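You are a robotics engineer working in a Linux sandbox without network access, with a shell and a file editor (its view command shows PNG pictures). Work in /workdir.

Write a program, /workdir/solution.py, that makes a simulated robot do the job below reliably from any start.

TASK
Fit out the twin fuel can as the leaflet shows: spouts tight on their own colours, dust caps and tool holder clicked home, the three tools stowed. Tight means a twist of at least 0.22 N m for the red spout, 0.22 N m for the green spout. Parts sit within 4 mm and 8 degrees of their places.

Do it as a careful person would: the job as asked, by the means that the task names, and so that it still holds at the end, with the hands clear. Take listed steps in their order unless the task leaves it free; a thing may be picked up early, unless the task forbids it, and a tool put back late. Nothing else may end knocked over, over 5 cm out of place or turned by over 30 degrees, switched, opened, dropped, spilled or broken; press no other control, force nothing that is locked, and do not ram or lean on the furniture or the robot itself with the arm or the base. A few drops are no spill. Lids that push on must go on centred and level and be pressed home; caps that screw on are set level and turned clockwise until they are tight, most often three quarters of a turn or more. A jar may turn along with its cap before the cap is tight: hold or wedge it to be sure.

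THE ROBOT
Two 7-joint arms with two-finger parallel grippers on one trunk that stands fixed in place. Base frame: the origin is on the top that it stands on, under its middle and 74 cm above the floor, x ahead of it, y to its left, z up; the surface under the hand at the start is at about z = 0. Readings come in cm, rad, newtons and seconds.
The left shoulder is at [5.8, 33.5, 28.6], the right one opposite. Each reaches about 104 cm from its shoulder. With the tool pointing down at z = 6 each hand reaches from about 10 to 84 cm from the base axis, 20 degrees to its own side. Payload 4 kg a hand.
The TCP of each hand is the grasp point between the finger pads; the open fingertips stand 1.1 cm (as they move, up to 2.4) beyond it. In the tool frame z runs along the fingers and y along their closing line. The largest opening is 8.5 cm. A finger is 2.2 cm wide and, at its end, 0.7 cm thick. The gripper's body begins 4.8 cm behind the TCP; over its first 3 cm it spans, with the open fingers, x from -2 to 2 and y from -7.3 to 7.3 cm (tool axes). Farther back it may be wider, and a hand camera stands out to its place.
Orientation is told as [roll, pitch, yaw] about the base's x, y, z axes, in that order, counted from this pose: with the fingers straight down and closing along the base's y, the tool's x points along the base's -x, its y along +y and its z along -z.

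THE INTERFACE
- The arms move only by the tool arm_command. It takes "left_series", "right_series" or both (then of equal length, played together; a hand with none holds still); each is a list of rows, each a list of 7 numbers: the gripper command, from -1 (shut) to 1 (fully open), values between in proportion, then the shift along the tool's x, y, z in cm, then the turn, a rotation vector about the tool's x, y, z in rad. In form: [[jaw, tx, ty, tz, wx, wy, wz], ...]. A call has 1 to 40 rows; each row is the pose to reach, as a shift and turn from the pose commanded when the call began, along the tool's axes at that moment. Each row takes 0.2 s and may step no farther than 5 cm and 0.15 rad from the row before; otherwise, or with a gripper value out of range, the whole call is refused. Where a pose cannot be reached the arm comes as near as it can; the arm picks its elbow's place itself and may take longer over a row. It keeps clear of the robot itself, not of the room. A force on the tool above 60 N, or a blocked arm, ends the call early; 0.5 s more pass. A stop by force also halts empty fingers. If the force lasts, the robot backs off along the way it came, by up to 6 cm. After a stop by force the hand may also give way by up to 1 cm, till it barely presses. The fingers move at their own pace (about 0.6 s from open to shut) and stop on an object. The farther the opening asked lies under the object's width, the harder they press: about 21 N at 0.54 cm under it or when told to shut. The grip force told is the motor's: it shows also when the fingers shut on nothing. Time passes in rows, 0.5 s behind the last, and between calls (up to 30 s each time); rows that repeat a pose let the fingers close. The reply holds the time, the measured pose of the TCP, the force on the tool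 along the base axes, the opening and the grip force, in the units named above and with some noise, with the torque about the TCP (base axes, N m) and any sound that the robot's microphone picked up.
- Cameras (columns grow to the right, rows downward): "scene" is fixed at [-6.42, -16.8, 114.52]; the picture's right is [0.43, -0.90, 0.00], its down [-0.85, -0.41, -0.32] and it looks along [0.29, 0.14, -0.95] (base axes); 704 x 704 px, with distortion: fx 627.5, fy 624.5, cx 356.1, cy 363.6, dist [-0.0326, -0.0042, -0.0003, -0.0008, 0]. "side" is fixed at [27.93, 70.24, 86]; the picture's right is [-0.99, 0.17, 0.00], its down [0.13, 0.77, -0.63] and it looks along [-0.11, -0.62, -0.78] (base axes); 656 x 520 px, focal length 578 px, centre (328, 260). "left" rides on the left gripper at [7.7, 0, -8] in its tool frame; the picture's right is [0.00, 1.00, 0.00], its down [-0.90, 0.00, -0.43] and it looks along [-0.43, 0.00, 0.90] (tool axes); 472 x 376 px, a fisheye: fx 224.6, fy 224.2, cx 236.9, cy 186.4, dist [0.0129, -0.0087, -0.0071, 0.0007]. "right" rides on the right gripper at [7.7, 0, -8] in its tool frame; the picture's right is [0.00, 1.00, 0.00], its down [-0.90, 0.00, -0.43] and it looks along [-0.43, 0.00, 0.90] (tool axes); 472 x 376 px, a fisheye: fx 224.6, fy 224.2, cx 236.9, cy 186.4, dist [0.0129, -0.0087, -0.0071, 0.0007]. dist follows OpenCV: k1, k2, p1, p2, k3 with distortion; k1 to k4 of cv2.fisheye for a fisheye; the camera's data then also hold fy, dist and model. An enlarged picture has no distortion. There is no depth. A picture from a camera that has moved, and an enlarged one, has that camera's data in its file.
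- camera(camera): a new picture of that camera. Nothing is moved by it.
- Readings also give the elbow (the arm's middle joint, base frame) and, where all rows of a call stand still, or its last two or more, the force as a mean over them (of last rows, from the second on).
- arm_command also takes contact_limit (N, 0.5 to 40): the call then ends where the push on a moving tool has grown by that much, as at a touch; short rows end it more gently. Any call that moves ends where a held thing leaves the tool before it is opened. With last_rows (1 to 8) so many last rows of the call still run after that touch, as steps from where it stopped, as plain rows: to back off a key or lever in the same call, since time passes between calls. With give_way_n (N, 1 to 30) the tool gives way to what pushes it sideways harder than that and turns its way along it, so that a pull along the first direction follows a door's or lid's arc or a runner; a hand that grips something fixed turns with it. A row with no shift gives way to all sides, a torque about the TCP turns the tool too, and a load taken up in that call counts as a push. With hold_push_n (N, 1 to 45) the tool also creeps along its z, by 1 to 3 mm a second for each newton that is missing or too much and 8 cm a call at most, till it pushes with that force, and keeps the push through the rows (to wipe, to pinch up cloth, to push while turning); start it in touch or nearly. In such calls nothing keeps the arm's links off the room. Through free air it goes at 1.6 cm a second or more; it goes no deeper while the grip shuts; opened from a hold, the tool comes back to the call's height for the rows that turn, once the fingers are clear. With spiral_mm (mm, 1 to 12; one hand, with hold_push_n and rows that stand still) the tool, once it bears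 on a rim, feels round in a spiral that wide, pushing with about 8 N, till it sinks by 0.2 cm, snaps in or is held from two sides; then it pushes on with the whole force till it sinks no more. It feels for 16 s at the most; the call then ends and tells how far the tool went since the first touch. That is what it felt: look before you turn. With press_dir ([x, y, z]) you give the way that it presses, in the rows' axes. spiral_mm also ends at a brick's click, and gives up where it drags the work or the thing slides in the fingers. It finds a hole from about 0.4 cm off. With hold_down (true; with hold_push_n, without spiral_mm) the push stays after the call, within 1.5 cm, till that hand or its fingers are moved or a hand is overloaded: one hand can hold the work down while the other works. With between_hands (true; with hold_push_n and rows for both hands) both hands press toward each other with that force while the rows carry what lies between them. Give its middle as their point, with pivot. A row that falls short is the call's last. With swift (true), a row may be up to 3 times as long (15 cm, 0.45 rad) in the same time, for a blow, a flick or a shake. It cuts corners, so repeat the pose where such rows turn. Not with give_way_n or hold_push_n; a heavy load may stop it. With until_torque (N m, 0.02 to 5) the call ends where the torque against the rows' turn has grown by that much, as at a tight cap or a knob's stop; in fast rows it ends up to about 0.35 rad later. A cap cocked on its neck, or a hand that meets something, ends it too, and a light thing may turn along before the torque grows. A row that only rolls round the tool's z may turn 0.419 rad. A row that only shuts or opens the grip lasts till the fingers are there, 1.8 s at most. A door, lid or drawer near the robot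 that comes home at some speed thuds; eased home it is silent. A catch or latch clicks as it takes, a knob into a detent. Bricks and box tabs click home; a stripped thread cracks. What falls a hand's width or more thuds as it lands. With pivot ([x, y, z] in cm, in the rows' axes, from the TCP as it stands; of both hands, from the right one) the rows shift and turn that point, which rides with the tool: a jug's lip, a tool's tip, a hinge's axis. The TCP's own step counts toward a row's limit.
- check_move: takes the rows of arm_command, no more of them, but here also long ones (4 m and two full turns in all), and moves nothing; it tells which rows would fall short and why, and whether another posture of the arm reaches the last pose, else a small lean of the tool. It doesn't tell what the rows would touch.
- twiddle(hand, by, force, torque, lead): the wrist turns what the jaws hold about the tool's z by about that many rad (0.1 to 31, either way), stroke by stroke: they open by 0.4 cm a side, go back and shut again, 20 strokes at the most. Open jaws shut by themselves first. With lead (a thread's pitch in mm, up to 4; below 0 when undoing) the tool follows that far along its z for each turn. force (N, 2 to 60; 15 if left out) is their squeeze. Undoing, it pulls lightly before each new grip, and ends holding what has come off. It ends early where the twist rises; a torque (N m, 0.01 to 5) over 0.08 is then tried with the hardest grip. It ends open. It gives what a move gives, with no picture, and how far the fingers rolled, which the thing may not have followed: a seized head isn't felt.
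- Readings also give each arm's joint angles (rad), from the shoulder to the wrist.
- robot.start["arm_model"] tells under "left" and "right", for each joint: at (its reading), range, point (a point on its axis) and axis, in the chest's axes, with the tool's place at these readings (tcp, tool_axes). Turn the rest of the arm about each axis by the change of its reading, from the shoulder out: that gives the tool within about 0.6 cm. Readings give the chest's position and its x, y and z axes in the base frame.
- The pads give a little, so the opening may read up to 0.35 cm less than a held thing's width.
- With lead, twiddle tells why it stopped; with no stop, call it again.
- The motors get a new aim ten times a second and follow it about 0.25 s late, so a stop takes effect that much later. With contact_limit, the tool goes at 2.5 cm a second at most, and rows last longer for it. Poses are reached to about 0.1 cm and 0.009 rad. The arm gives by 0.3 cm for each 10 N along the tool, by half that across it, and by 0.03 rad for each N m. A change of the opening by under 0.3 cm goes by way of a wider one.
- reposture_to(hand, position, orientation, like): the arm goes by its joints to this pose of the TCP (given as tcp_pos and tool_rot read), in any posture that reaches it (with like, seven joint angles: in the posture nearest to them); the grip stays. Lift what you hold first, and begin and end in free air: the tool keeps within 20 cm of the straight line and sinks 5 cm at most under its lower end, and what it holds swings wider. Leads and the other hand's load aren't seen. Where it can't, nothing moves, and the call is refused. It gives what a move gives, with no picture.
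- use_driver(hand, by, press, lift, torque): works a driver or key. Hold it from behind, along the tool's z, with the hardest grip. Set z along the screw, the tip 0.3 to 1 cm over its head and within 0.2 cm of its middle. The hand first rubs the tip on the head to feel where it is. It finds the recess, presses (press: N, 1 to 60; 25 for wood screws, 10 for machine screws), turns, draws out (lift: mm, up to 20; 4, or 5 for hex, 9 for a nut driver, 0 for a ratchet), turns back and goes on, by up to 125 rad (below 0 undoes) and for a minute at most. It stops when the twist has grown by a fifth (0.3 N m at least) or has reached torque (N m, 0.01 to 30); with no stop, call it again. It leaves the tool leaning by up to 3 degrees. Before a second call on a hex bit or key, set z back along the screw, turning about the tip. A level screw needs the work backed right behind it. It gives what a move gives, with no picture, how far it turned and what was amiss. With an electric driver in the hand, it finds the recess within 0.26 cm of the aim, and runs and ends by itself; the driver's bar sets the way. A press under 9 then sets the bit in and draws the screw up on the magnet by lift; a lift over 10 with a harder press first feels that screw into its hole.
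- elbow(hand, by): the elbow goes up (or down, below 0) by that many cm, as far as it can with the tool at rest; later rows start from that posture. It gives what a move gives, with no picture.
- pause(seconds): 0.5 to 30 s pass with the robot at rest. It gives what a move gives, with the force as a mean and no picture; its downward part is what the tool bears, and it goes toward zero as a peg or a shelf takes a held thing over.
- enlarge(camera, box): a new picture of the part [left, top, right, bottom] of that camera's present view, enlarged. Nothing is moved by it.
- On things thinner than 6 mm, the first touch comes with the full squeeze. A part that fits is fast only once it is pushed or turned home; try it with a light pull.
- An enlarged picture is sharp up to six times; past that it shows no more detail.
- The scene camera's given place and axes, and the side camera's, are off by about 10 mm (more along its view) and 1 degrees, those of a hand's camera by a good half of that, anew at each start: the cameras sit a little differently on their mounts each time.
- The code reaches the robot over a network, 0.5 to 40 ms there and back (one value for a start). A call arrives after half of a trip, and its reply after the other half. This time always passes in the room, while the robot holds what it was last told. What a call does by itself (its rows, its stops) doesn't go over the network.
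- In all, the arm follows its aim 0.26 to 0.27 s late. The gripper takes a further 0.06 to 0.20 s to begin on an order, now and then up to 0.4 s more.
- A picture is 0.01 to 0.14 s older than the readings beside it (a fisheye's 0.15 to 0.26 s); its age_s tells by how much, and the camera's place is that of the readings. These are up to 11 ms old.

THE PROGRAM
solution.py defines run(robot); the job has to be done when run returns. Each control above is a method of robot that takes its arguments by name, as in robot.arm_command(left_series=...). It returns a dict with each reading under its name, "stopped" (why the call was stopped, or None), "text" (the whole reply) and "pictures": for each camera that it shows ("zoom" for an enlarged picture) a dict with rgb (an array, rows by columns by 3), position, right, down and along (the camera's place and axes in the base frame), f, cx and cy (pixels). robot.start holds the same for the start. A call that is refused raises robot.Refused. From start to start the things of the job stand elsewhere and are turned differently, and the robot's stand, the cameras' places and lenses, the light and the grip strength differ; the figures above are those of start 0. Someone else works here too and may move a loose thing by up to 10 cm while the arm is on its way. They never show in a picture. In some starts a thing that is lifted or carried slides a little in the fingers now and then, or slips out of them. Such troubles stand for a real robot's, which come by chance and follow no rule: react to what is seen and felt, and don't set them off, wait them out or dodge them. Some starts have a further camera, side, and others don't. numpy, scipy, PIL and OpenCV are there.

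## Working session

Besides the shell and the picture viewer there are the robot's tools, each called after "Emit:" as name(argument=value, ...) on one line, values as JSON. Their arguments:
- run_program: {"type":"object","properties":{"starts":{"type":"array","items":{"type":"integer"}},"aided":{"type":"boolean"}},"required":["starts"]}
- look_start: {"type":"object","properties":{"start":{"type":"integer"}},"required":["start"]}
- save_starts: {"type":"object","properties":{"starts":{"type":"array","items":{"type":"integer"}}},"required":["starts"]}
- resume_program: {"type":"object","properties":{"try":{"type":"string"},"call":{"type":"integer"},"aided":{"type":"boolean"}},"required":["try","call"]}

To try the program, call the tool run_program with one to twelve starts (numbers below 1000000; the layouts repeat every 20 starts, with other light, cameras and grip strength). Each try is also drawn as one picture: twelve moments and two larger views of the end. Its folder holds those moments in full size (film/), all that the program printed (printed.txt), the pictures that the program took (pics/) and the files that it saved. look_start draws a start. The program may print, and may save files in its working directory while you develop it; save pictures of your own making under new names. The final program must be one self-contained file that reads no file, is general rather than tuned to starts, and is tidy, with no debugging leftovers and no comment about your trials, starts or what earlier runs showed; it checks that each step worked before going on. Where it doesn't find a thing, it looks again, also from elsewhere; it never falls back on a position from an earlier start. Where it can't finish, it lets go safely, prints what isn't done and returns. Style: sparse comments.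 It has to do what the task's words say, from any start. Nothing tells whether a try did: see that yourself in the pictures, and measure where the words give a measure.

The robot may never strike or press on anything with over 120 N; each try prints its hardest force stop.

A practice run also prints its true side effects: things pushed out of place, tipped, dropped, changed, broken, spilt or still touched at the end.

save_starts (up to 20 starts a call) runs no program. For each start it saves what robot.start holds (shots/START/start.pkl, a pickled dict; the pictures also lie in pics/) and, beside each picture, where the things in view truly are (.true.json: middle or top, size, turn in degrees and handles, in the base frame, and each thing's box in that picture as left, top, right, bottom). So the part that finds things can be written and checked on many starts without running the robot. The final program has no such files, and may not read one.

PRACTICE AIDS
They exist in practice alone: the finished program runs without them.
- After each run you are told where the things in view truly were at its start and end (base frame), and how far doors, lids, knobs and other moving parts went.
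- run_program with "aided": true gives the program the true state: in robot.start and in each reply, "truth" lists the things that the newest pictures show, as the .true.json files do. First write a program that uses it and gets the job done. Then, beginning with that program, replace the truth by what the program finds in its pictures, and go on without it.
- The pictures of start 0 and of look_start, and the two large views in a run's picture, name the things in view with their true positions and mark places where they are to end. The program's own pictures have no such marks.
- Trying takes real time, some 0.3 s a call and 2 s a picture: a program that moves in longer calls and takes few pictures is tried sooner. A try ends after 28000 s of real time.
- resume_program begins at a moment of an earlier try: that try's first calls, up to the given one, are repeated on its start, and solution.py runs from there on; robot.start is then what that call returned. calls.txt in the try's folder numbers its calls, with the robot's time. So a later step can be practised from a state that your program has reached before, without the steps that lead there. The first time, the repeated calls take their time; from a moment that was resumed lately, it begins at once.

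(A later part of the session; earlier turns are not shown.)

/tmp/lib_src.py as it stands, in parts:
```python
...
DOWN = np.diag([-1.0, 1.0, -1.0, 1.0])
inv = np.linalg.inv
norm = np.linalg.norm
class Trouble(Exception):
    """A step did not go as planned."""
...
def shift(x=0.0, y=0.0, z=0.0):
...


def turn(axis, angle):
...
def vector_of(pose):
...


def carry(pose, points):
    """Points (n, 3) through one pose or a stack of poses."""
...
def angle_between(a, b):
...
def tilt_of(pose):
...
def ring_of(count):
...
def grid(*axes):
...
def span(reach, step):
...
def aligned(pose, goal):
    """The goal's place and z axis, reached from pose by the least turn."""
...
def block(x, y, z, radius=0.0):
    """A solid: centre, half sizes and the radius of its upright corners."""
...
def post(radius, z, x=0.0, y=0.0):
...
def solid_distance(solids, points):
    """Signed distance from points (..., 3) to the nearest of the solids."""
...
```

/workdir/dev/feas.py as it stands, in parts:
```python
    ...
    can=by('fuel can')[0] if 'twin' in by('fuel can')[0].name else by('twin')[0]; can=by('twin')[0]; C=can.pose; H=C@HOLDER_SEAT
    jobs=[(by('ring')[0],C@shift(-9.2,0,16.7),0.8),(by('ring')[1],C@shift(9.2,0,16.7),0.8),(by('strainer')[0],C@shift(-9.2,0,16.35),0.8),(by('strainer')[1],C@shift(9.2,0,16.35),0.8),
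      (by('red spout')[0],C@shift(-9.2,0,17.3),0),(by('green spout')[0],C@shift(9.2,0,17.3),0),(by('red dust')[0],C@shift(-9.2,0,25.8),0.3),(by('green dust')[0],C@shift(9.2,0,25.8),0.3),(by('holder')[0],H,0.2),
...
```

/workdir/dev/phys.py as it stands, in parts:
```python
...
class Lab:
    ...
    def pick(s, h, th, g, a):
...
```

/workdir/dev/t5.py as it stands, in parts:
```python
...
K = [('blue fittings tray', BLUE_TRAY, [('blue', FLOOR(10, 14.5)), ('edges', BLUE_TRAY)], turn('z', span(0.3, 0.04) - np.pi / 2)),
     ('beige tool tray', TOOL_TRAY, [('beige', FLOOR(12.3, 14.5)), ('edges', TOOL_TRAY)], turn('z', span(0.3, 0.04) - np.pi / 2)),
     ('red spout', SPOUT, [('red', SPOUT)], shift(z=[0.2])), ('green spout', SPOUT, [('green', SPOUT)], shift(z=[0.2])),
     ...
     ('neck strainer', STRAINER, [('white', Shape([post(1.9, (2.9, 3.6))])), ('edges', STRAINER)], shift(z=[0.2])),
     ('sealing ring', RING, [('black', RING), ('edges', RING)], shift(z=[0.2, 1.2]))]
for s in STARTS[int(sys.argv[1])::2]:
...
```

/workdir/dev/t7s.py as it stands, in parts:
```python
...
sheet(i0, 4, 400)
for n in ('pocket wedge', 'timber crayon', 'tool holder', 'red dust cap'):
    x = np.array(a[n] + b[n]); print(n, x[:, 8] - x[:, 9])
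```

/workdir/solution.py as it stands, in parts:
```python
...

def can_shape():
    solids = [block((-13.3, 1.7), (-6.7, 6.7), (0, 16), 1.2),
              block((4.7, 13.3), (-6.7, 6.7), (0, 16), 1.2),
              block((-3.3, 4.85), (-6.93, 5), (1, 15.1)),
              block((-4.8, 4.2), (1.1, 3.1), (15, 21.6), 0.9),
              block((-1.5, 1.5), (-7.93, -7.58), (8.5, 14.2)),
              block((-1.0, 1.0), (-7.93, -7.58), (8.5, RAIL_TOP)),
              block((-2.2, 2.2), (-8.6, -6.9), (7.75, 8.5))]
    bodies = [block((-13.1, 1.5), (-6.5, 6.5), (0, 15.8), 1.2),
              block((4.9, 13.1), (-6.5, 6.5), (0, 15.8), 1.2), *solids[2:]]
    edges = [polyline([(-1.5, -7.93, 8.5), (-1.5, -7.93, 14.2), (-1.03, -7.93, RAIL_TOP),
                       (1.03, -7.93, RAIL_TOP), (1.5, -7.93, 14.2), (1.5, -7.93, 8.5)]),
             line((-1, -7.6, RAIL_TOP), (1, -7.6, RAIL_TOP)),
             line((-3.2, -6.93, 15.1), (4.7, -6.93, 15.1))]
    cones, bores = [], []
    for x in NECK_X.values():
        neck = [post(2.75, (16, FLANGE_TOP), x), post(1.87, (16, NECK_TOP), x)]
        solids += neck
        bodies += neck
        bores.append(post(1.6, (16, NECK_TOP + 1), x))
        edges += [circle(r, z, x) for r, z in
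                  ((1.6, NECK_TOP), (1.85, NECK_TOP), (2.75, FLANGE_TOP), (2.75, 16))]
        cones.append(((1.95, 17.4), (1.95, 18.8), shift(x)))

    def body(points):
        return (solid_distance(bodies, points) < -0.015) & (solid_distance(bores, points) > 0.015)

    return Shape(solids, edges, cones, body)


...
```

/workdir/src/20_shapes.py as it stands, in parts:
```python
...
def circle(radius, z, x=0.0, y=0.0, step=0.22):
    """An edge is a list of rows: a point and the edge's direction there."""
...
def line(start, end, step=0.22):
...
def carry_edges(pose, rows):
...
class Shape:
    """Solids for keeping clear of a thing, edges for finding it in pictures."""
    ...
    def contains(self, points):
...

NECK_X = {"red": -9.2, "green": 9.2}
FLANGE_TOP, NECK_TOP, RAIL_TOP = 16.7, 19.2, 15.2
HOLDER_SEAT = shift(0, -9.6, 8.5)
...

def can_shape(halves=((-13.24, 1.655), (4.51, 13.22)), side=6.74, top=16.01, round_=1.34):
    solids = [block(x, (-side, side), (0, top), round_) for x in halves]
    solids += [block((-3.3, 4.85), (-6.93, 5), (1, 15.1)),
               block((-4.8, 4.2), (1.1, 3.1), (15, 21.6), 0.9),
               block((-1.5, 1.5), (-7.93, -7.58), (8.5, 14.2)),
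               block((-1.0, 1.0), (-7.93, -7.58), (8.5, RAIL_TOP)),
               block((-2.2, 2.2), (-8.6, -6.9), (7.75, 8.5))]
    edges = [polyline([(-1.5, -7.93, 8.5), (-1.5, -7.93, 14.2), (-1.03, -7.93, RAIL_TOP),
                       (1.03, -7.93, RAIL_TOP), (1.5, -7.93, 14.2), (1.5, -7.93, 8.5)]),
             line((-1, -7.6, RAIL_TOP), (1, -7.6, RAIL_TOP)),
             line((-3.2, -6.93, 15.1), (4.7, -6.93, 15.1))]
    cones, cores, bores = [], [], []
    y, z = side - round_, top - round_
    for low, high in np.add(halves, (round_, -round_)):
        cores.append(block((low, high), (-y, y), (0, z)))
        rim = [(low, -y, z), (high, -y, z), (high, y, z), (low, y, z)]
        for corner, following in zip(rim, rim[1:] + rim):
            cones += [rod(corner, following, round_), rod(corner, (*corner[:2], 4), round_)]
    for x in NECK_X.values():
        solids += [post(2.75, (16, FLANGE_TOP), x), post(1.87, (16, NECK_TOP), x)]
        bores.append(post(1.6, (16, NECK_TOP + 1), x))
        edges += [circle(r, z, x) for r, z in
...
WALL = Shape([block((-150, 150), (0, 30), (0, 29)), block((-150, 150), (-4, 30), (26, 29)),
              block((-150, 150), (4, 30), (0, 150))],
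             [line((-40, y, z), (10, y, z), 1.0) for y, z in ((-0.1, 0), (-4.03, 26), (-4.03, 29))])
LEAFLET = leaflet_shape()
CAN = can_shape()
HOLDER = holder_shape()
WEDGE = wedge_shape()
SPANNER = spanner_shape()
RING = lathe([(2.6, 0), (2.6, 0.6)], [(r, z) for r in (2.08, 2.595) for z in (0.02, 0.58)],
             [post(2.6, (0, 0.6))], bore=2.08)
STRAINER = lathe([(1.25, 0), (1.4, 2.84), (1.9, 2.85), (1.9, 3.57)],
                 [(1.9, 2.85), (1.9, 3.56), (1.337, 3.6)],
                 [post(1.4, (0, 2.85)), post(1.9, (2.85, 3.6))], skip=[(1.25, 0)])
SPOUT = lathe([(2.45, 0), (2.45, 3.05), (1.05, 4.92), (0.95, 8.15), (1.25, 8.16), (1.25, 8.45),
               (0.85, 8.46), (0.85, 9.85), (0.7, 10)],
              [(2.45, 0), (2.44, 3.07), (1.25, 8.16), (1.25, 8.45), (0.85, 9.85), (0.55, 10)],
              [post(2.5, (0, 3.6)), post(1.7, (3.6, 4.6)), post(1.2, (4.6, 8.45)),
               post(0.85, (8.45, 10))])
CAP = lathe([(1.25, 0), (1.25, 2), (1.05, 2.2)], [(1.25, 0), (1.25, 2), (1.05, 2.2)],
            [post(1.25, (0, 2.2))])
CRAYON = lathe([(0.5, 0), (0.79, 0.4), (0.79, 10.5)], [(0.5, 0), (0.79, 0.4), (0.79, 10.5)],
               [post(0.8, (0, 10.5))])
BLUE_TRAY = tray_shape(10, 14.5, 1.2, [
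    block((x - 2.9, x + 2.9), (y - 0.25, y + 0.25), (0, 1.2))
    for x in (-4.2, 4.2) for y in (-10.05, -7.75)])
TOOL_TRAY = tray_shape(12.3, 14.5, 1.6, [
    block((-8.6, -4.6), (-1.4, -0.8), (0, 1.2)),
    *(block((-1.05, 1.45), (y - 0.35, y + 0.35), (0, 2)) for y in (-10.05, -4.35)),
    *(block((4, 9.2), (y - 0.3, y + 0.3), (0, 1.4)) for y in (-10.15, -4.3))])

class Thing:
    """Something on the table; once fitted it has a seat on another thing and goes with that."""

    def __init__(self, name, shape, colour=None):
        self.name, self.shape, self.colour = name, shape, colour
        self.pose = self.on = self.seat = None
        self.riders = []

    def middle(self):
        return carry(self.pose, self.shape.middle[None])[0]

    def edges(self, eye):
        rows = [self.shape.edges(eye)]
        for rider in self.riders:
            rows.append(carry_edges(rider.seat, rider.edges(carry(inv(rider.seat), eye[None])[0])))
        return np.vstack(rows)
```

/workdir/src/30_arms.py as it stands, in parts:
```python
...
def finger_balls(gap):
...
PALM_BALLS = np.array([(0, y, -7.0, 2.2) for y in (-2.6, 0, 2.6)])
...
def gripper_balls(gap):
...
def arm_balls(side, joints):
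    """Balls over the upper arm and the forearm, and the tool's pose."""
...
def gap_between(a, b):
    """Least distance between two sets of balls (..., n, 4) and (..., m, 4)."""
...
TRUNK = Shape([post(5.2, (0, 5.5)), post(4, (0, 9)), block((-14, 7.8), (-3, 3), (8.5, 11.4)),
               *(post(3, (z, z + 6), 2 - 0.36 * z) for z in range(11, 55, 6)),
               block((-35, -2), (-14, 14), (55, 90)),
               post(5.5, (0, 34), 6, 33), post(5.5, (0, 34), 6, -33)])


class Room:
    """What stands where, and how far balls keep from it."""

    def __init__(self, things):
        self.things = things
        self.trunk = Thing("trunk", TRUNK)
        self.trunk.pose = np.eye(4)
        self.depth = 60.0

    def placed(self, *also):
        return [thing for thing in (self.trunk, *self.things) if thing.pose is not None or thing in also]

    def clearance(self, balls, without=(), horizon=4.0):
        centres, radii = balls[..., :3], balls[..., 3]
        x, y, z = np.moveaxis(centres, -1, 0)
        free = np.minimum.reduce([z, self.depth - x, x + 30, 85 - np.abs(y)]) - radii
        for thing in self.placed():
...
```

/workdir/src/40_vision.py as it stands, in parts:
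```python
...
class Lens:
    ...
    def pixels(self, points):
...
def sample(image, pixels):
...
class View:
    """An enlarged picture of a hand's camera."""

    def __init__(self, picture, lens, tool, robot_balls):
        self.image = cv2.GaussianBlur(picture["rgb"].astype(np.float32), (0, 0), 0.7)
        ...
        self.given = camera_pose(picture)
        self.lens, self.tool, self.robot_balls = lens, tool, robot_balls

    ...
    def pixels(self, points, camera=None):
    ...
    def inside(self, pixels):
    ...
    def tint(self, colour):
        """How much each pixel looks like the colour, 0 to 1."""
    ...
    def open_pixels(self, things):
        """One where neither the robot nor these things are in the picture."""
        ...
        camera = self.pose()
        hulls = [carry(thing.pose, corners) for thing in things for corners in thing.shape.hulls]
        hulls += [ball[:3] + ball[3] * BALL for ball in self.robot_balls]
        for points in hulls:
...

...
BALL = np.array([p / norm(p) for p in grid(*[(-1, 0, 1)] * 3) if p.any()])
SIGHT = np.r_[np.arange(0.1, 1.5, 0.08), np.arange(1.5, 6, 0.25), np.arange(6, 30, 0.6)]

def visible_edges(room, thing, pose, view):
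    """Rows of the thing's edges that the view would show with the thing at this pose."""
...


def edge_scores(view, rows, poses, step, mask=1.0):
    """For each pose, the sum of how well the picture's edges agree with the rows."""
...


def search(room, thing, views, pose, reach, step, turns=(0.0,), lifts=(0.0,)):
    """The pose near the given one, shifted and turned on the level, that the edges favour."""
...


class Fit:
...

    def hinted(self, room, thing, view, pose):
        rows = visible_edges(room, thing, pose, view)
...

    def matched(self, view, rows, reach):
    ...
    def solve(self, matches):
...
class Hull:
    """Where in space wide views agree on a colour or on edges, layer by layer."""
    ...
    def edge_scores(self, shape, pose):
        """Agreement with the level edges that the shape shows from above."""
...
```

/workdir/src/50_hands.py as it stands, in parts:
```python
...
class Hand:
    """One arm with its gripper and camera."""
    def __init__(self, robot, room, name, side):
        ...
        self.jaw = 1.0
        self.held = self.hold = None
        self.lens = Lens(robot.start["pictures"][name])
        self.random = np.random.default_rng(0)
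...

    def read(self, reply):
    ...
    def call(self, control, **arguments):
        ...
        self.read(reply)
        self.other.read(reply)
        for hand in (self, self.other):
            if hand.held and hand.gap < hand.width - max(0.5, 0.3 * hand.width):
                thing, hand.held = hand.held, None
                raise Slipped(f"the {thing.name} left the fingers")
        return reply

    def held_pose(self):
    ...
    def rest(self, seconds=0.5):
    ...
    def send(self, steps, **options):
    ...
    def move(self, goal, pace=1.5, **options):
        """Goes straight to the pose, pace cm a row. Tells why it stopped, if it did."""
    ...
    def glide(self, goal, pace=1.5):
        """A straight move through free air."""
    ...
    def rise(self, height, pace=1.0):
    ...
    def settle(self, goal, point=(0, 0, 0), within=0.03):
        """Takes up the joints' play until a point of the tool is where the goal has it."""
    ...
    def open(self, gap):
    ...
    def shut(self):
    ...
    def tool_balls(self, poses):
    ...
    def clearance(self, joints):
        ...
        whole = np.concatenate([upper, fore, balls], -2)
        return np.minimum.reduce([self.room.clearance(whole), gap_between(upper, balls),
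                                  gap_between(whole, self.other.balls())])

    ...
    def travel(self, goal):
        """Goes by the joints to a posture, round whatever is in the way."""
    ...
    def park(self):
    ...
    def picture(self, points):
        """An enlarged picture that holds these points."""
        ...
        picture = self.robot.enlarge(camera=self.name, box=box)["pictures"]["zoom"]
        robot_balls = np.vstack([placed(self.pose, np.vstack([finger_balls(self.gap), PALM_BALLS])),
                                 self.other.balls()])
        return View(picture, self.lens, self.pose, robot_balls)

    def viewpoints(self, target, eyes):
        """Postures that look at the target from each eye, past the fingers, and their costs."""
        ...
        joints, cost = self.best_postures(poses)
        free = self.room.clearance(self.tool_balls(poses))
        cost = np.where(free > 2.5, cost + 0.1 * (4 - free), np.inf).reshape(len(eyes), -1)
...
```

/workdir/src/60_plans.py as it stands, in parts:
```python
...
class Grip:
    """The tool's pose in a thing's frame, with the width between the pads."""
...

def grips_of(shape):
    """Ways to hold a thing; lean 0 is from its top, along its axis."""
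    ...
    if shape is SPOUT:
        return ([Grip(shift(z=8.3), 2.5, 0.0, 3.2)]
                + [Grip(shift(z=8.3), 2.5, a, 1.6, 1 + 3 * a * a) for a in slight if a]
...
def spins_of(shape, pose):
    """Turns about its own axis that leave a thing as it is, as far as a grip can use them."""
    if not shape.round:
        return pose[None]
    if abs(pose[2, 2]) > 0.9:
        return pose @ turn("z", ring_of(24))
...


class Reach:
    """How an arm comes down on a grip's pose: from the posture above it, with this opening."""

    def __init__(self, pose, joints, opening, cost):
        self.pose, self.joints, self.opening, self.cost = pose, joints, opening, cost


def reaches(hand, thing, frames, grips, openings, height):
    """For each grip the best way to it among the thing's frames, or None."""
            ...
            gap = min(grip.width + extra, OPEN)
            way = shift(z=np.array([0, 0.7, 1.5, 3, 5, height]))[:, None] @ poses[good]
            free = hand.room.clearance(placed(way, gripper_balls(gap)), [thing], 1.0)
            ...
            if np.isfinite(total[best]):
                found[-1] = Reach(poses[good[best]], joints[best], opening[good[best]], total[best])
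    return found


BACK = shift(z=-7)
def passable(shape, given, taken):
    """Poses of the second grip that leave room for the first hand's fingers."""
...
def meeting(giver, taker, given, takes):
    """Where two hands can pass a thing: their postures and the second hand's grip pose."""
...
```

```bash
cd /workdir && python - <<'EOF'
import re
# ---- shapes
s = open('src/20_shapes.py').read()
s = s.replace('''def can_shape(halves=((-13.24, 1.655), (4.51, 13.22)), side=6.74, top=16.01, round_=1.34):
    solids = [block(x, (-side, side), (0, top), round_) for x in halves]
''','''def can_shape():
    side, top, round_ = 6.74, 16.0, 1.34
    solids = [block(x, (-side, side), (0, top), round_) for x in HALVES.values()]
''').replace("np.add(halves, (round_, -round_))", "np.add(list(HALVES.values()), (round_, -round_))")
s = s.replace('''NECK_X = {"red": -9.2, "green": 9.2}
''','''HALVES = {"red": (-13.24, 1.655), "green": (4.51, 13.22)}
NECK_X = {"red": -9.2, "green": 9.2}
''')
s = s[:s.index('class Thing:')] + '''class Thing:
    """Something on the table. A fitted part has a seat on the can and rides with it."""

    def __init__(self, name, shape, colour=None, pose=None):
        self.name, self.shape, self.colour, self.pose = name, shape, colour, pose
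        self.seat = self.last_place = None
        self.riders = []

    def put(self, pose):
        if self.pose is not None:
            self.last_place = self.middle()
        self.pose = pose
        for rider in self.riders:
            rider.put(None if pose is None else pose @ rider.seat)

    def middle(self, pose=None):
        return carry(self.pose if pose is None else pose, self.shape.middle[None])[0]

    def edges(self, eye):
        rows = [self.shape.edges(eye)]
        for rider in self.riders:
            rows.append(carry_edges(rider.seat, rider.edges(carry(inv(rider.seat), eye[None])[0])))
        return np.vstack(rows)
'''
open('src/20_shapes.py','w').write(s)

# ---- room
s = open('src/30_arms.py').read()
a = s.index('class Room:')
s = s[:a] + '''TRAVEL_FLOOR = 10.0
UNSEEN = Shape([block((12, 100), (-70, 70), (0, 22)), block((56, 100), (-70, 70), (0, 29)),
                block((65, 100), (-70, 70), (0, 150))])


class Room:
    """What stands where, and how far balls keep from it."""

    def __init__(self):
        self.trunk = Thing("trunk", TRUNK, pose=np.eye(4))
        self.things = [self.trunk]

    def add(self, *description):
        self.things.append(Thing(*description))
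        return self.things[-1]

    def placed(self, without=()):
        return [thing for thing in self.things if thing.pose is not None and thing not in without]

    def clearance(self, balls, without=(), horizon=4.0, floor=0.0):
        centres, radii = balls[..., :3], balls[..., 3]
        x, y, z = np.moveaxis(centres, -1, 0)
        free = np.minimum.reduce([z - floor, x + 30, 85 - np.abs(y)]) - radii
        for thing in self.placed(without):
            shape = thing.shape
            local = (centres - thing.pose[:3, 3]) @ thing.pose[:3, :3]
            outside = np.maximum(shape.low - local, local - shape.high).max(-1)
            near = outside - radii < np.minimum(free, horizon)
            if near.any():
                distance = solid_distance(shape.solids, local[near]) - radii[near]
                free[near] = np.minimum(free[near], distance)
        return np.minimum(free.min(-1), horizon)
'''
s = s.replace('''(0, 34), 6, -33)])


TRAVEL''','''(0, 34), 6, -33)])
TRAVEL''')
open('src/30_arms.py','w').write(s)

# ---- vision
s = open('src/40_vision.py').read()
s = s.replace("def __init__(self, picture, lens, tool, robot_balls):", "def __init__(self, picture, lens, robot_balls, carried):")
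s = s.replace("self.lens, self.tool, self.robot_balls = lens, tool, robot_balls", "self.lens, self.robot_balls, self.carried = lens, robot_balls, carried")
s = s.replace('''        hulls = [carry(thing.pose, corners) for thing in things for corners in thing.shape.hulls]
''','''        poses = {thing: thing.pose for thing in things} | self.carried
        hulls = [carry(pose, corners) for thing, pose in poses.items() for corners in thing.shape.hulls]
''')
a, b = s.index('def visible_edges('), s.index('def edge_scores(')
s = s[:a] + '''def in_sight(points, eye, poses):
    """Which of the points the eye sees past the things at their poses."""
    length = norm(eye - points, axis=1, keepdims=True)
    ways = points[:, None] + (eye - points)[:, None] * np.minimum(SIGHT / length, 1)[..., None]
    seen = np.ones(len(points), bool)
    for thing, pose in poses.items():
        local = carry(inv(pose), ways)
        near = ((local > thing.shape.low) & (local < thing.shape.high)).all(-1) & seen[:, None]
        if near.any():
            near[near] = thing.shape.contains(local[near])
            seen &= ~near.any(1)
    return seen


def visible_edges(room, thing, pose, view):
    """Rows of the thing's edges that the view would show with the thing at this pose."""
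    eye = view.eye()
    rows = thing.edges(carry(inv(pose), eye[None])[0])
    rows = rows[view.inside(view.pixels(carry(pose, rows[:, :3])))]
    points = carry(pose, rows[:, :3])
    length = norm(eye - points, axis=1, keepdims=True)
    rays = (eye - points) / length
    seen = np.abs(((rows[:, 3:] @ pose[:3, :3].T) * rays).sum(1)) < 0.97
    offsets = view.robot_balls[:, :3] - points[:, None]
    ahead = np.clip((offsets * rays[:, None]).sum(-1), 0, length)
    seen &= (norm(offsets - ahead[..., None] * rays[:, None], axis=-1)
             > view.robot_balls[:, 3] + 0.05).all(1)
    poses = {other: other.pose for other in room.placed() if other.shape is not UNSEEN}
    poses |= view.carried | {thing: pose} | {rider: pose @ rider.seat for rider in thing.riders}
    return rows[seen][in_sight(points[seen], eye, poses)]


''' + s[b:]
a, b = s.index('def search('), s.index('    def hinted(')
s = s[:a] + '''def favourite(room, thing, views, poses, step):
    """The pose that the edges favour; all lie within sight of the middle one."""
    scores = -1e-6 * np.abs(np.arange(len(poses)) - len(poses) // 2)
    for view in views:
        rows = visible_edges(room, thing, poses[len(poses) // 2], view)
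        if len(rows) > 5:
            every = len(rows) // 120 + 1
            scores += every * edge_scores(view, rows[::every], poses, step)
    return poses[scores.argmax()]


def nudges(centre, reach, step, turns=(0.0,), lifts=(0.0,)):
    """Shifts, and turns about an upright axis through the centre."""
    x, y, z, yaw = grid(span(reach, step), span(reach, step), lifts, turns).T
    return shift(*(centre + np.c_[x, y, z]).T) @ turn("z", yaw) @ shift(*-centre)


class Fit:
    """A thing's pose drawn onto the edges in the views, from a guess.

    spread is how far each of the six numbers of a motion in frame may stray from pose. With lens
    that lens is fitted too, helped by hints: the pose that each view alone suggests. support tells
    which share of the edges was found in place, doubt what stays unsure of the six numbers.
    """

    def __init__(self, room, thing, views, pose, frame, spread, guess=None, reach=0.3,
                 lens=None, hints=()):
        self.start, self.frame, self.lens = pose, frame, lens
        self.pose = pose if guess is None else guess
        self.spread = np.r_[spread, np.repeat([1.0, 0.015], 3) if lens else []]
        self.values = np.r_[vector_of(inv(frame) @ self.pose @ inv(pose) @ frame),
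                            lens.error if lens else []]
        if hints:
            self.solve([self.hinted(room, thing, *pair) for pair in zip(views, hints)])
        for share in (1, 0.7, 0.5, 0.35, 0.2, 0.15):
            if share in (1, 0.35):
                rows = [visible_edges(room, thing, self.pose, view) for view in views]
            self.solve([self.matched(*pair, share * reach) for pair in zip(views, rows)])
        matches = [self.matched(*pair, 0.06) for pair in zip(views, rows)]
        self.count = sum(map(len, rows))
        self.support = sum(match[-1].sum() for match in matches) / (self.count + 10)

''' + s[b:]
open('src/40_vision.py','w').write(s)

# ---- hands
s = open('src/50_hands.py').read()
s = s.replace('''        self.held = self.hold = None
''','''        self.held = self.hold = self.width = None
        self.heard = 0
''')
s = s.replace('''        self.other.read(reply)
        for hand''','''        self.other.read(reply)
        self.heard += any(sound in reply["text"].partition("heard:")[2] for sound in ("click", "snap"))
        for hand''')
s = s.replace('''                thing, hand.held = hand.held, None
''','''                thing, hand.held = hand.held, None
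                thing.last_place = hand.pose[:3, 3]
''')
s = s.replace("np.minimum.reduce([self.room.clearance(whole), gap_between(upper, balls),\n                                  gap_between(whole, self.other.balls())])",
 "np.minimum.reduce([self.room.clearance(whole, floor=TRAVEL_FLOOR),\n                                  gap_between(upper, balls), gap_between(whole, self.other.balls())])")
s = s.replace('''        return View(picture, self.lens, self.pose, robot_balls)''','''        carried = {hand.held: hand.held_pose() for hand in (self, self.other) if hand.held}
        return View(picture, self.lens, robot_balls, carried)''')
s = s.replace('''np.vstack([placed(self.pose, np.vstack([finger_balls(self.gap), PALM_BALLS])),
                                 self.other.balls()])''','''np.vstack([placed(self.pose, np.vstack([finger_balls(self.gap), PALM_BALLS])),
                                 placed(self.other.pose, gripper_balls(self.other.gap)),
                                 *arm_balls(self.other.side, self.other.joints)[:2]])''')
s = s.replace("free = self.room.clearance(self.tool_balls(poses))", "free = self.room.clearance(self.tool_balls(poses), floor=TRAVEL_FLOOR - 1)")
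open('src/50_hands.py','w').write(s)

s = open('src/60_plans.py').read()
s = s.replace('''    if not shape.round:
        return pose[None]
''','''    if not shape.round:
        return pose @ turn("z", ring_of(2 if shape is WEDGE else 1))
''')
open('src/60_plans.py','w').write(s)
EOF
cat > src/65_scout.py <<'EOF'
# ---------------------------------------------------------------- scouting

STATIONS = [(42, -22), (28, -32), (14, -12), (30, -4), (28, 12), (14, 24), (30, 40), (48, 30), (46, 4)]
MORE_STATIONS = [(50, -10), (14, -40), (44, -40), (22, -20), (8, 8), (36, 24), (16, 46), (52, 16), (46, 44)]
LEVEL = np.array([2, 2, 1e-3, 1e-4, 1e-4, 0.3])
FACING = turn("z", -np.pi / 2)


def lying(shape, height, lean=0.0, roll=0.0):
    return (shift(z=height) @ turn("x", np.pi / 2 + lean) @ turn("z", roll)
            @ shift(*-shape.middle))


def rests_of(thing):
    """Ways in which a thing may rest, the usual first: cues for the hull and poses to try."""
    shape, colour = thing.shape, thing.colour
    cues = [(colour, shape), ("edges", shape)]
    upright = shift(z=[0.2])

    def turned(pose, count=36):
        return turn("z", ring_of(count)) @ pose

    if shape is CAN:
        tops = [(name, Shape([block(x, (-6.7, 6.7), (14.8, 15.6), 1.3)])) for name, x in HALVES.items()]
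        return [(tops, turned(np.eye(4), 48))]
    if shape in (BLUE_TRAY, TOOL_TRAY):
        floor = Shape([block(*zip(shape.low[:2], shape.high[:2]), (0.4, 1))])
        return [([(colour, floor), cues[1]], turn("z", span(0.5, 0.04)) @ FACING)]
    if shape is RING:
        return [(cues, shift(z=[0.2, 1.2]))]
    if shape is STRAINER:
        return [([(colour, Shape([post(1.9, (2.9, 3.6))])), cues[1]], upright)]
    if shape in (SPOUT, CAP):
        return [(cues[:1], upright)]
    if shape is HOLDER:
        mouths = Shape([block((-2.7, 2.7), (-1.1, 1.1), (9.2, 9.8)),
                        post(0.75, (9.2, 9.8), -4.5), post(1.1, (9.2, 9.8), 4.5)])
        return [([(colour, mouths), cues[1]], turned(upright, 48))]
    return [(cues, turned(lying(shape, 1.6), 60 if shape is SPANNER else 36))]


def twins_of(shape):
    """Turns about its middle after which a thing looks much the same from afar."""
    turns = [turn("z", np.pi)] if shape is HOLDER else []
    turns += [turn("y", np.pi)] if shape in (WEDGE, CRAYON) else []
    return [shift(*shape.middle) @ each @ shift(*-shape.middle) for each in turns]


def round_about(centre, reach):
    return centre + reach * BALL


def eyes_round(target, distance, slants):
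    way, slant = grid(ring_of(12), slants).T
    return target + distance * np.c_[np.sin(slant) * np.cos(way), np.sin(slant) * np.sin(way),
                                     np.cos(slant)]


class Scout:
    """Finds and measures things with the hands' cameras."""

    def __init__(self, room, left, right):
        self.room, self.left, self.right = room, left, right

    def hands_for(self, place):
        return (self.left, self.right) if place[1] > 0 else (self.right, self.left)

    def stand(self, hand, target, eyes, costs=0.0):
        """Brings the hand's camera to the best of the eyes; tells which, or None."""
        joints, cost = hand.viewpoints(target, eyes)
        best = np.argmin(cost + costs)
        if not np.isfinite((cost + costs)[best]):
            return None
        hand.other.park()
        hand.travel(joints[best])
        hand.rest()
        return eyes[best]

    def wide_views(self, stations):
        views = []
        for x, y in stations:
            target = np.array([x + 2.0, y, 0])
            eyes = np.array([(x + dx, y + dy, 50.0) for dx, dy in grid([0, -5, 5], [0, -5, 5])])
            for hand in self.hands_for(target):
                if self.stand(hand, target, eyes, 0.4 * norm(eyes - eyes[0], axis=1)) is not None:
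                    views.append(hand.picture(circle(31, 0, *target[:2], step=12)[:, :3]))
                    break
        return views

    def calibrate(self, hand, can, far_views):
        """Finds how the hand's camera sits, from the can seen from several sides."""
        target = can.pose[:3, 3] + [0, 0, 17]
        wide, close, taken = [], [], []
        for distance, slants in ((33, (0.1, 0.3)), *[(24, (0.35, 0.55))] * 3):
            eyes = eyes_round(target, distance, slants)
            crowded = sum(np.exp(-norm(eyes - eye, axis=1) / 8) * 6 for eye in taken)
            eye = self.stand(hand, target, eyes, crowded)
            if eye is not None:
                taken.append(eye)
                wide.append(hand.picture(carry(can.pose, grid([-14, 14], [-8, 8], [16]))))
                close += [hand.picture(carry(can.pose, round_about([x, 0, 18], 4.8)))
                          for x in NECK_X.values()]
        if len(wide) < 2:
            raise Trouble(f"the {hand.name} camera gets no view of the can")
        pose = can.pose
        for reach, step in ((2.8, 0.4), (0.8, 0.2)):
            near = nudges(can.middle(pose), reach, step, span(0.3 * step, 0.075 * step),
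                          span(3 * step, 1.5 * step)) @ pose
            hints = [favourite(self.room, can, [view], near, step) for view in wide]
            pose = Fit(self.room, can, wide, pose, pose, LEVEL, None, 1.5 * step, hand.lens, hints).pose
        views = wide + close + [view for view in far_views if view.lens is hand.lens]
        for reach in (0.3, 0.15):
            fit = Fit(self.room, can, views, pose, pose, LEVEL, None, reach, hand.lens)
            pose = fit.pose
        if fit.support < 0.7:
            hand.lens.error = np.zeros(6)
            raise Trouble(f"the {hand.name} camera's views of the can do not agree")
        can.put(pose)

    def find_furniture(self, wall, leaflet, views):
        target = np.array([66.0, 12, 20])
        if self.stand(self.left, target, grid([40, 36], [12], [50])) is not None:
            views = views + [self.left.picture(target + grid([-6, 6], [-14, 14], [-18, 14]))]
        masks = [view.open_pixels(self.known()) for view in views]
        for thing, places, step in ((wall, grid(72 + span(22, 0.2), [0]), 0.25),
                                    (leaflet, grid(56 + span(16, 0.5), span(60, 0.5)), 0.6)):
            poses = shift(*places.T) @ FACING
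            scores = sum(edge_scores(view, thing.shape.fixed_edges[::2], poses, step, mask)
                         for view, mask in zip(views, masks))
            thing.put(poses[scores.argmax()])
        leaflet.put(self.refit(leaflet, views, leaflet.pose, 0.5).pose)

    def known(self):
        """The things that hide what lies behind them."""
        return [thing for thing in self.room.placed()
                if thing.shape not in (UNSEEN, WALL, BLUE_TRAY, TOOL_TRAY)]

    def refit(self, thing, views, pose, reach):
        """Fits a resting thing that is within reach of the pose."""
        upright = abs(pose[2, 2]) > 0.99
        large = thing.shape in (CAN, LEAFLET, BLUE_TRAY, TOOL_TRAY)
        step = max(0.15, reach / 8)
        turns = (0.0,) if thing.shape.round and upright else span(0.6 * step, 0.15 * step)
        near = nudges(thing.middle(pose), reach, step, turns, (0.0,) if large else span(0.25, 0.25))
        pose = favourite(self.room, thing, views, near @ pose, step)
        tilt = 0.01 if upright else 0.06
        spread = LEVEL if large else [1, 1, 0.4, tilt, tilt, 0.2]
        return Fit(self.room, thing, views, pose, shift(*thing.middle(pose)), spread)

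    def coloured(self, thing, pose, views):
        """Whether a thing that differs from another only by its colour shows it."""
        if thing.shape not in (SPOUT, CAP):
            return True
        points = carry(pose, line((0, 0, 0), (0, 0, 0.7 * thing.shape.high[2]))[:, :3])
        return max(sample(view.tint(thing.colour), view.pixels(points)[None]).mean()
                   for view in views) > 0.4

    def identify(self, thing, views, fallen=False):
        """Looks for the thing all over the views."""
        hull = Hull(views, self.known())
        rests = rests_of(thing)
        best, found = 0.0, None
        for cues, poses in rests if fallen else rests[:1]:
            candidates = hull.candidates(cues, poses, 3)
            for score, pose in candidates:
                if score < max(0.2, 0.8 * candidates[0][0]):
                    break
                if thing.shape is CAN:
                    thing.put(pose)
                    return True
                fit = self.refit(thing, views, pose, 0.6)
                if fit.support > 0.6 and score * fit.support ** 2 > best:
                    best, found = score * fit.support ** 2, fit.pose
        thing.put(found)
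        return found is not None

    def seek(self, thing):
        """Looks for a thing that is not where it was: near there first, then everywhere."""
        thing.put(None)
        rounds = [STATIONS, MORE_STATIONS]
        if thing.last_place is not None:
            centre = np.clip(thing.last_place[:2], (18, -40), (44, 40))
            rounds.insert(0, centre + [(-10, -10), (8, -10), (8, 10), (-10, 10)])
        for stations in rounds:
            views = self.wide_views(stations)
            if views and self.identify(thing, views, True) and self.inspect(thing):
                return
            thing.put(None)
        raise Trouble(f"the {thing.name} is nowhere to be seen")

    def close_views(self, thing, hands=None):
        target = thing.middle()
        size = norm(thing.shape.high - thing.shape.low) / 2
        eyes = eyes_round(target, 22 + 0.7 * size, (0.15, 0.35, 0.6))
        top = carry(thing.pose, thing.shape.middle + 0.6 * (thing.shape.corners - thing.shape.middle))
        others = {other: other.pose for other in self.room.placed([thing, *thing.riders])
                  if other.shape is not UNSEEN}
        costs = np.array([6 * (1 - in_sight(top, eye, others).mean()) for eye in eyes])
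        costs += 3 * np.maximum(0.5 - np.array([angle_between(eye - target, (0, 0, 1)) for eye in eyes]), 0)
        views = []
        for hand in hands or self.hands_for(target):
            while len(views) < 2:
                eye = self.stand(hand, target, eyes, costs)
                if eye is None:
                    break
                costs += 6 * np.exp(-norm(eyes - eye, axis=1) / 10)
                views.append(self.picture_of(hand, thing, thing.pose, 1.5))
        return views

    def picture_of(self, hand, thing, pose, margin):
        shape = thing.shape
        return hand.picture(carry(pose, grid(*zip(shape.low - margin, shape.high + margin))))

    def confirm(self, thing, views, reach):
        """Measures a thing that is within reach of where it is thought to be."""
        fit = self.refit(thing, views, thing.pose, reach)
        if fit.support < 0.6 or not self.coloured(thing, fit.pose, views):
            return False
        thing.put(fit.pose)
        return True

    def inspect(self, thing):
        """Looks closely from two sides; tells whether the thing is there."""
        views = self.close_views(thing)
        if not views or not self.confirm(thing, views, 2.4 if thing.shape is CAN else 1.2):
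            return False
        fits = [self.refit(thing, views, thing.pose @ twin, 0.45)
                for twin in (np.eye(4), *twins_of(thing.shape))]
        thing.put(max(fits, key=lambda fit: fit.support).pose)
        return True

    def feel(self, hand):
        """Measures how the held thing sits in the fingers."""
        thing, pose = hand.held, hand.held_pose()
        views = [self.picture_of(hand, thing, pose, 0.7)]
        if thing.shape.high[2] > 5:
            views.append(hand.picture(carry(pose, round_about([0, 0, 1], 3.5))))
        pads = hand.pose @ shift(z=1)
        x, z, lean = grid(span(1.2, 0.15), span(1.2, 0.15), span(0.25, 0.05)).T
        slid = pads @ shift(x, 0, z) @ turn("y", lean) @ inv(pads) @ pose
        spread = [0.4, 0.05, 0.4, 0.012, 0.1, 0.012]
        fits = [Fit(self.room, thing, views, pose, pads, spread, guess)
                for guess in (pose, favourite(self.room, thing, views, slid, 0.15))]
        fit = fits[int(fits[1].support > fits[0].support + 0.02)]
        if fit.support < 0.5:
            raise Trouble(f"the {thing.name} is not seen in the fingers")
        hand.hold = inv(hand.pose) @ fit.pose
EOF
cat > src/70_job.py <<'EOF'
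# ---------------------------------------------------------------- the job

CARRY_HEIGHT = 12.0
LOOK_HEIGHT = 4.5
TIGHT = 0.4
THREAD_PITCH = 0.3


class Step:
    """A part, its seat on the can, and how far above the seat the two first meet."""

    def __init__(self, thing, seat, entry, fasten):
        self.thing, self.seat, self.entry, self.fasten = thing, seat, entry, fasten


class Job:
    def __init__(self, robot):
        self.room = room = Room()
        self.hands = Hand(robot, room, "left", 1), Hand(robot, room, "right", -1)
        self.hands[0].other, self.hands[1].other = self.hands[::-1]
        self.scout = Scout(room, *self.hands)
        self.unseen = room.add("unseen things", UNSEEN, None, np.eye(4))
        self.wall, self.leaflet = room.add("wall", WALL), room.add("leaflet", LEAFLET)
        self.can = room.add("can", CAN)
        self.trays = [room.add("blue tray", BLUE_TRAY, "blue"), room.add("tool tray", TOOL_TRAY, "beige")]
        self.steps = []
        for name, shape, colour, height, entry, fasten in (
                ("sealing ring", RING, "black", 16.75, 2.45, self.lay),
                ("strainer", STRAINER, "white", 16.38, 2.85, self.lay),
                ("spout", SPOUT, None, 17.4, 2.6, self.screw),
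                ("dust cap", CAP, None, 25.85, 1.55, self.click)):
            for side, x in NECK_X.items():
                thing = room.add(f"{name} of the {side} side", shape, colour or side)
                self.steps.append(Step(thing, shift(x, 0, height), entry, fasten))
        for name, shape, colour, seat, entry, fasten in (
                ("tool holder", HOLDER, "black", shift(), 6.7, self.click),
                ("wedge", WEDGE, "orange", shift(0, 0, 3.0), 6.8, self.lay),
                ("crayon", CRAYON, "blue", shift(4.5, 0, 3.05), 6.75, self.lay),
                ("spanner", SPANNER, "black", shift(-4.5, 0, 0.65), 9.15, self.lay)):
            self.steps.append(Step(room.add(name, shape, colour), HOLDER_SEAT @ seat, entry, fasten))

    def run(self):
        try:
            self.persist(self.survey)
            for step in self.steps:
                self.persist(self.install, step)
        except Trouble as trouble:
            print("Giving up:", trouble)
        for hand in self.hands:
            try:
                self.withdraw(hand)
                hand.park()
            except Trouble as trouble:
                print(f"The {hand.name} hand is not clear:", trouble)
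        missing = [step.thing.name for step in self.steps if step.thing.seat is None]
        print("Not fitted: " + ", ".join(missing) if missing else "The can is fitted out.")

    def persist(self, action, *arguments, tries=6):
        for remaining in reversed(range(tries)):
            try:
                for hand in self.hands:
                    self.withdraw(hand)
                return action(*arguments)
            except Trouble as trouble:
                if not remaining:
                    raise
                print("Trying again:", trouble)

    def withdraw(self, hand):
        """Straight up from among the things; empty fingers open first."""
        if not hand.held and hand.gap < 0.5:
            hand.open(3.0)
        lifts = np.arange(0, 16.0)
        free = self.room.clearance(hand.tool_balls(shift(z=lifts) @ hand.pose), [self.unseen],
                                   floor=TRAVEL_FLOOR)
        height = lifts[np.argmax(np.minimum(free, 1.0))]
        if height:
            hand.rise(height)

    def survey(self):
        scout, views = self.scout, []
        for stations in (STATIONS, MORE_STATIONS):
            views += scout.wide_views(stations)
            if scout.identify(self.can, views):
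                break
        else:
            raise Trouble("the can is nowhere to be seen")
        for hand in self.hands:
            scout.calibrate(hand, self.can, views)
        scout.find_furniture(self.wall, self.leaflet, views)
        things = self.trays + sorted((step.thing for step in self.steps),
                                     key=lambda thing: -np.prod(thing.shape.high - thing.shape.low))
        for thing in things:
            thing.put(None)
        missing = [thing for thing in things if not scout.identify(thing, views)]
        if missing:
            views += scout.wide_views(MORE_STATIONS)
            for thing in missing:
                scout.identify(thing, views)
        self.unseen.put(None)

    def install(self, step):
        thing = step.thing
        if self.can.pose is None:
            self.scout.seek(self.can)
        hand = next((hand for hand in self.hands if hand.held), None) or self.fetch(step)
        hand = self.bring(hand, step)
        step.fasten(hand, step)
        self.let_go(hand)
        self.check(hand, step)

    def ways_in(self, hand, step, grips):
        """How the hand can bring the part to its seat with each of the grips."""
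        frames = spins_of(step.thing.shape, shift(z=0.3) @ self.can.pose @ step.seat)
        if step.thing.shape is SPOUT:
            usable = [angle_between(grip.pose[:3, 2], (0, 0, -1)) < 0.12 for grip in grips]
        else:
            usable = [True] * len(grips)
        found = iter(reaches(hand, step.thing, frames, list(itertools.compress(grips, usable)),
                             (0.9,), step.entry + LOOK_HEIGHT))
        return [next(found) if each else None for each in usable]

    def handover(self, giver, step, given, grips, ways):
        """The cheapest grip with which the other hand can take the part, and their meeting."""
        options = [(grip.cost + way.cost + 2 * grip.lean ** 2, grip) for grip, way in zip(grips, ways) if way]
        for _, grip in sorted(options, key=lambda option: option[0])[:8]:
            takes = passable(step.thing.shape, given, grip)
            met = len(takes) and meeting(giver, giver.other, given.pose, takes)
            if met:
                return grip, met
        return None

    def choose(self, step):
        """The hand, grip and reach with which to pick the part up."""
        thing = step.thing
        grips = grips_of(thing.shape)
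        height = CARRY_HEIGHT - carry(thing.pose, thing.shape.corners)[:, 2].min()
        picks, ways = [], {}
        for hand in self.hands:
            ways[hand] = self.ways_in(hand, step, grips)
            found = reaches(hand, thing, spins_of(thing.shape, thing.pose), grips, (2.0, 1.1), height)
            picks += [(hand, grip, reach, way) for grip, reach, way in zip(grips, found, ways[hand]) if reach]
        direct = [pick for pick in picks if pick[3]]
        if direct:
            return min(direct, key=lambda pick: pick[1].cost + pick[2].cost + pick[3].cost)[:3]
        for hand, grip, reach, _ in sorted(picks, key=lambda pick: pick[1].cost + pick[2].cost)[:20]:
            if self.handover(hand, step, grip, grips, ways[hand.other]):
                return hand, grip, reach
        raise Trouble(f"no hand can bring the {thing.name} to its place")

    def fetch(self, step):
        thing, scout = step.thing, self.scout
        if thing.pose is None or twins_of(thing.shape) and not scout.inspect(thing):
            scout.seek(thing)
        hand, grip, reach = self.choose(step)
        planned, hold = thing.pose, inv(reach.pose) @ thing.pose
        hand.other.park()
        hand.open(reach.opening)
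        hand.travel(reach.joints)
        views = []
        for height in (hand.pose[2, 3] - reach.pose[2, 3], 3.5):
            hand.glide(shift(z=height) @ thing.pose @ inv(hold))
            hand.rest()
            views.append(scout.picture_of(hand, thing, thing.pose, 1.5))
            if not (scout.confirm(thing, views[-1:], 1.2) and scout.confirm(thing, views, 0.15)):
                thing.put(None)
                raise Trouble(f"the {thing.name} is not where it was")
            if norm(thing.middle() - thing.middle(planned)) > 0.8:
                raise Trouble(f"the {thing.name} has moved")
        goal = thing.pose @ inv(hold)
        hand.settle(shift(z=3.5) @ goal, within=0.08)
        if hand.move(goal, 0.4, contact_limit=6) and hand.pose[2, 3] > goal[2, 3] + 0.2:
            raise Trouble(f"the fingers touched on the way to the {thing.name}")
        hand.settle(goal)
        self.take(hand, thing, grip, thing.pose)
        hand.rise(reach.height)
        hand.rest()
        scout.feel(hand)
        return hand

    def take(self, hand, thing, grip, pose):
        hold = inv(hand.pose) @ pose
        hand.shut()
        if abs(hand.gap - grip.width) > 0.25 + 0.05 * grip.width:
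            hand.open(grip.width + 1.1)
            raise Trouble(f"the fingers missed the {thing.name}")
        centred = carry(hold, grip.pose[None, :3, 3])[0, 1] if not thing.shape.round else hold[1, 3]
        hand.held, hand.hold, hand.width = thing, shift(y=-centred) @ hold, hand.gap
        thing.put(None)

    def present_grip(self, hand):
        grip = Grip(np.eye(4), hand.width, 0.0, 0.0)
        grip.pose = inv(hand.hold)
        return grip

    def pass_over(self, giver, step):
        thing, taker = step.thing, giver.other
        grips = grips_of(thing.shape)
        plan = self.handover(giver, step, self.present_grip(giver), grips, self.ways_in(taker, step, grips))
        if not plan:
            raise Trouble(f"the {thing.name} cannot be brought to its place as it is held")
        grip, (giving, taking, take) = plan
        taker.park()
        giver.travel(giving)
        taker.open(grip.width + 2)
        taker.travel(taking)
        taker.rest()
        self.scout.feel(giver)
        goal = giver.held_pose() @ take
        taker.glide(goal @ shift(z=-2.5))
        taker.settle(goal @ shift(z=-2.5), within=0.06)
        taker.move(goal, 0.4, contact_limit=6)
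        taker.settle(goal)
        self.take(taker, thing, grip, giver.held_pose())
        giver.open(giver.width + 2)
        giver.glide(giver.pose @ BACK)
        giver.park()
        taker.rest()
        self.scout.feel(taker)
        return taker

    def aim(self, hand, step, height):
        """The tool's pose with the held part this far above its seat."""
        seat, held = shift(z=height) @ self.can.pose @ step.seat, hand.held_pose()
        if step.thing.shape.round:
            return aligned(held, seat) @ inv(hand.hold)
        frames = spins_of(step.thing.shape, seat)
        return frames[(frames[:, :3, 0] @ held[:3, 0]).argmax()] @ inv(hand.hold)

    def height_of(self, hand, step):
        return hand.held_pose()[2, 3] - step.seat[2, 3]

    def can_views(self, hand, step):
        mouth = carry(self.can.pose @ step.seat, np.array([[0, 0, step.entry - 0.7]]))[0]
        return [hand.picture(round_about(mouth, 4.5)),
                hand.picture(carry(self.can.pose, grid([-14, 14], [-11, 7], [16])))]

    def bring(self, hand, step):
        """Brings the held part just above its seat, measured and lined up."""
        way, = self.ways_in(hand, step, [self.present_grip(hand)])
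        if not way:
            hand = self.pass_over(hand, step)
            way, = self.ways_in(hand, step, [self.present_grip(hand)])
            if not way:
                raise Trouble(f"the {step.thing.name} sits badly in the fingers")
        hand.other.park()
        hand.travel(way.joints)
        views, planned = [], self.can.pose
        for height in (step.entry + LOOK_HEIGHT, step.entry + 1.2):
            hand.glide(self.aim(hand, step, height))
            hand.rest()
            self.scout.feel(hand)
            views += self.can_views(hand, step)
            if not self.scout.confirm(self.can, views, 0.3 if views[2:] else 1.2):
                self.can.put(None)
                raise Trouble("the can is not where it was")
        goal = self.aim(hand, step, step.entry + 0.35)
        hand.glide(goal, 0.5)
        hand.settle(goal, hand.hold[:3, 3])
        return hand

    def push(self, hand, force, rows=4, **options):
        down = (-hand.pose[2, :3]).tolist()
        return hand.send(np.zeros((rows, 6)), hold_push_n=force, press_dir=down, **options)

    def lower(self, hand, step, height, force=4):
        """Straight down till the part is this far above its seat or touches; tells how far it is."""
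        hand.move(shift(z=height - self.height_of(hand, step)) @ hand.pose, 0.2, contact_limit=force)
        return self.height_of(hand, step)

    def insert(self, hand, step, enough):
        """Lowers the part, feeling for the way in where it catches."""
        if self.lower(hand, step, -0.3) > enough:
            self.push(hand, 6, spiral_mm=3)
        if self.height_of(hand, step) > enough and self.lower(hand, step, -0.3, 6) > enough:
            hand.glide(shift(z=step.entry + 1 - self.height_of(hand, step)) @ hand.pose, 0.4)
            raise Trouble(f"the {step.thing.name} catches on its way in")

    def lay(self, hand, step):
        self.insert(hand, step, 0.7)

    def click(self, hand, step):
        heard = hand.heard
        self.insert(hand, step, 0.9)
        for force in (12, 20, 28):
            self.push(hand, force, 6)
            if hand.heard > heard:
                break

    def twist(self, hand):
        return -hand.torque @ hand.pose[:3, 2]

    def screw(self, hand, step):
        self.insert(hand, step, 1.3)
        thing, width = hand.held, hand.width
        axis = self.can.pose @ step.seat
        top = hand.pose[2, 3] - hand.held_pose()[2, 3]
        for stroke in range(30):
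            back, ahead = self.free_roll(hand)
            if stroke:
                pose = hand.held_pose()
                self.push(hand, 2)
                hand.open(3.6)
                thing.put(pose)
                self.roll(hand, -back)
                goal = aligned(hand.pose, shift(*axis[:2, 3], pose[2, 3] + SPOUT_GRIP.pose[2, 3]) @ DOWN)
                hand.glide(goal)
                hand.settle(goal, within=0.05)
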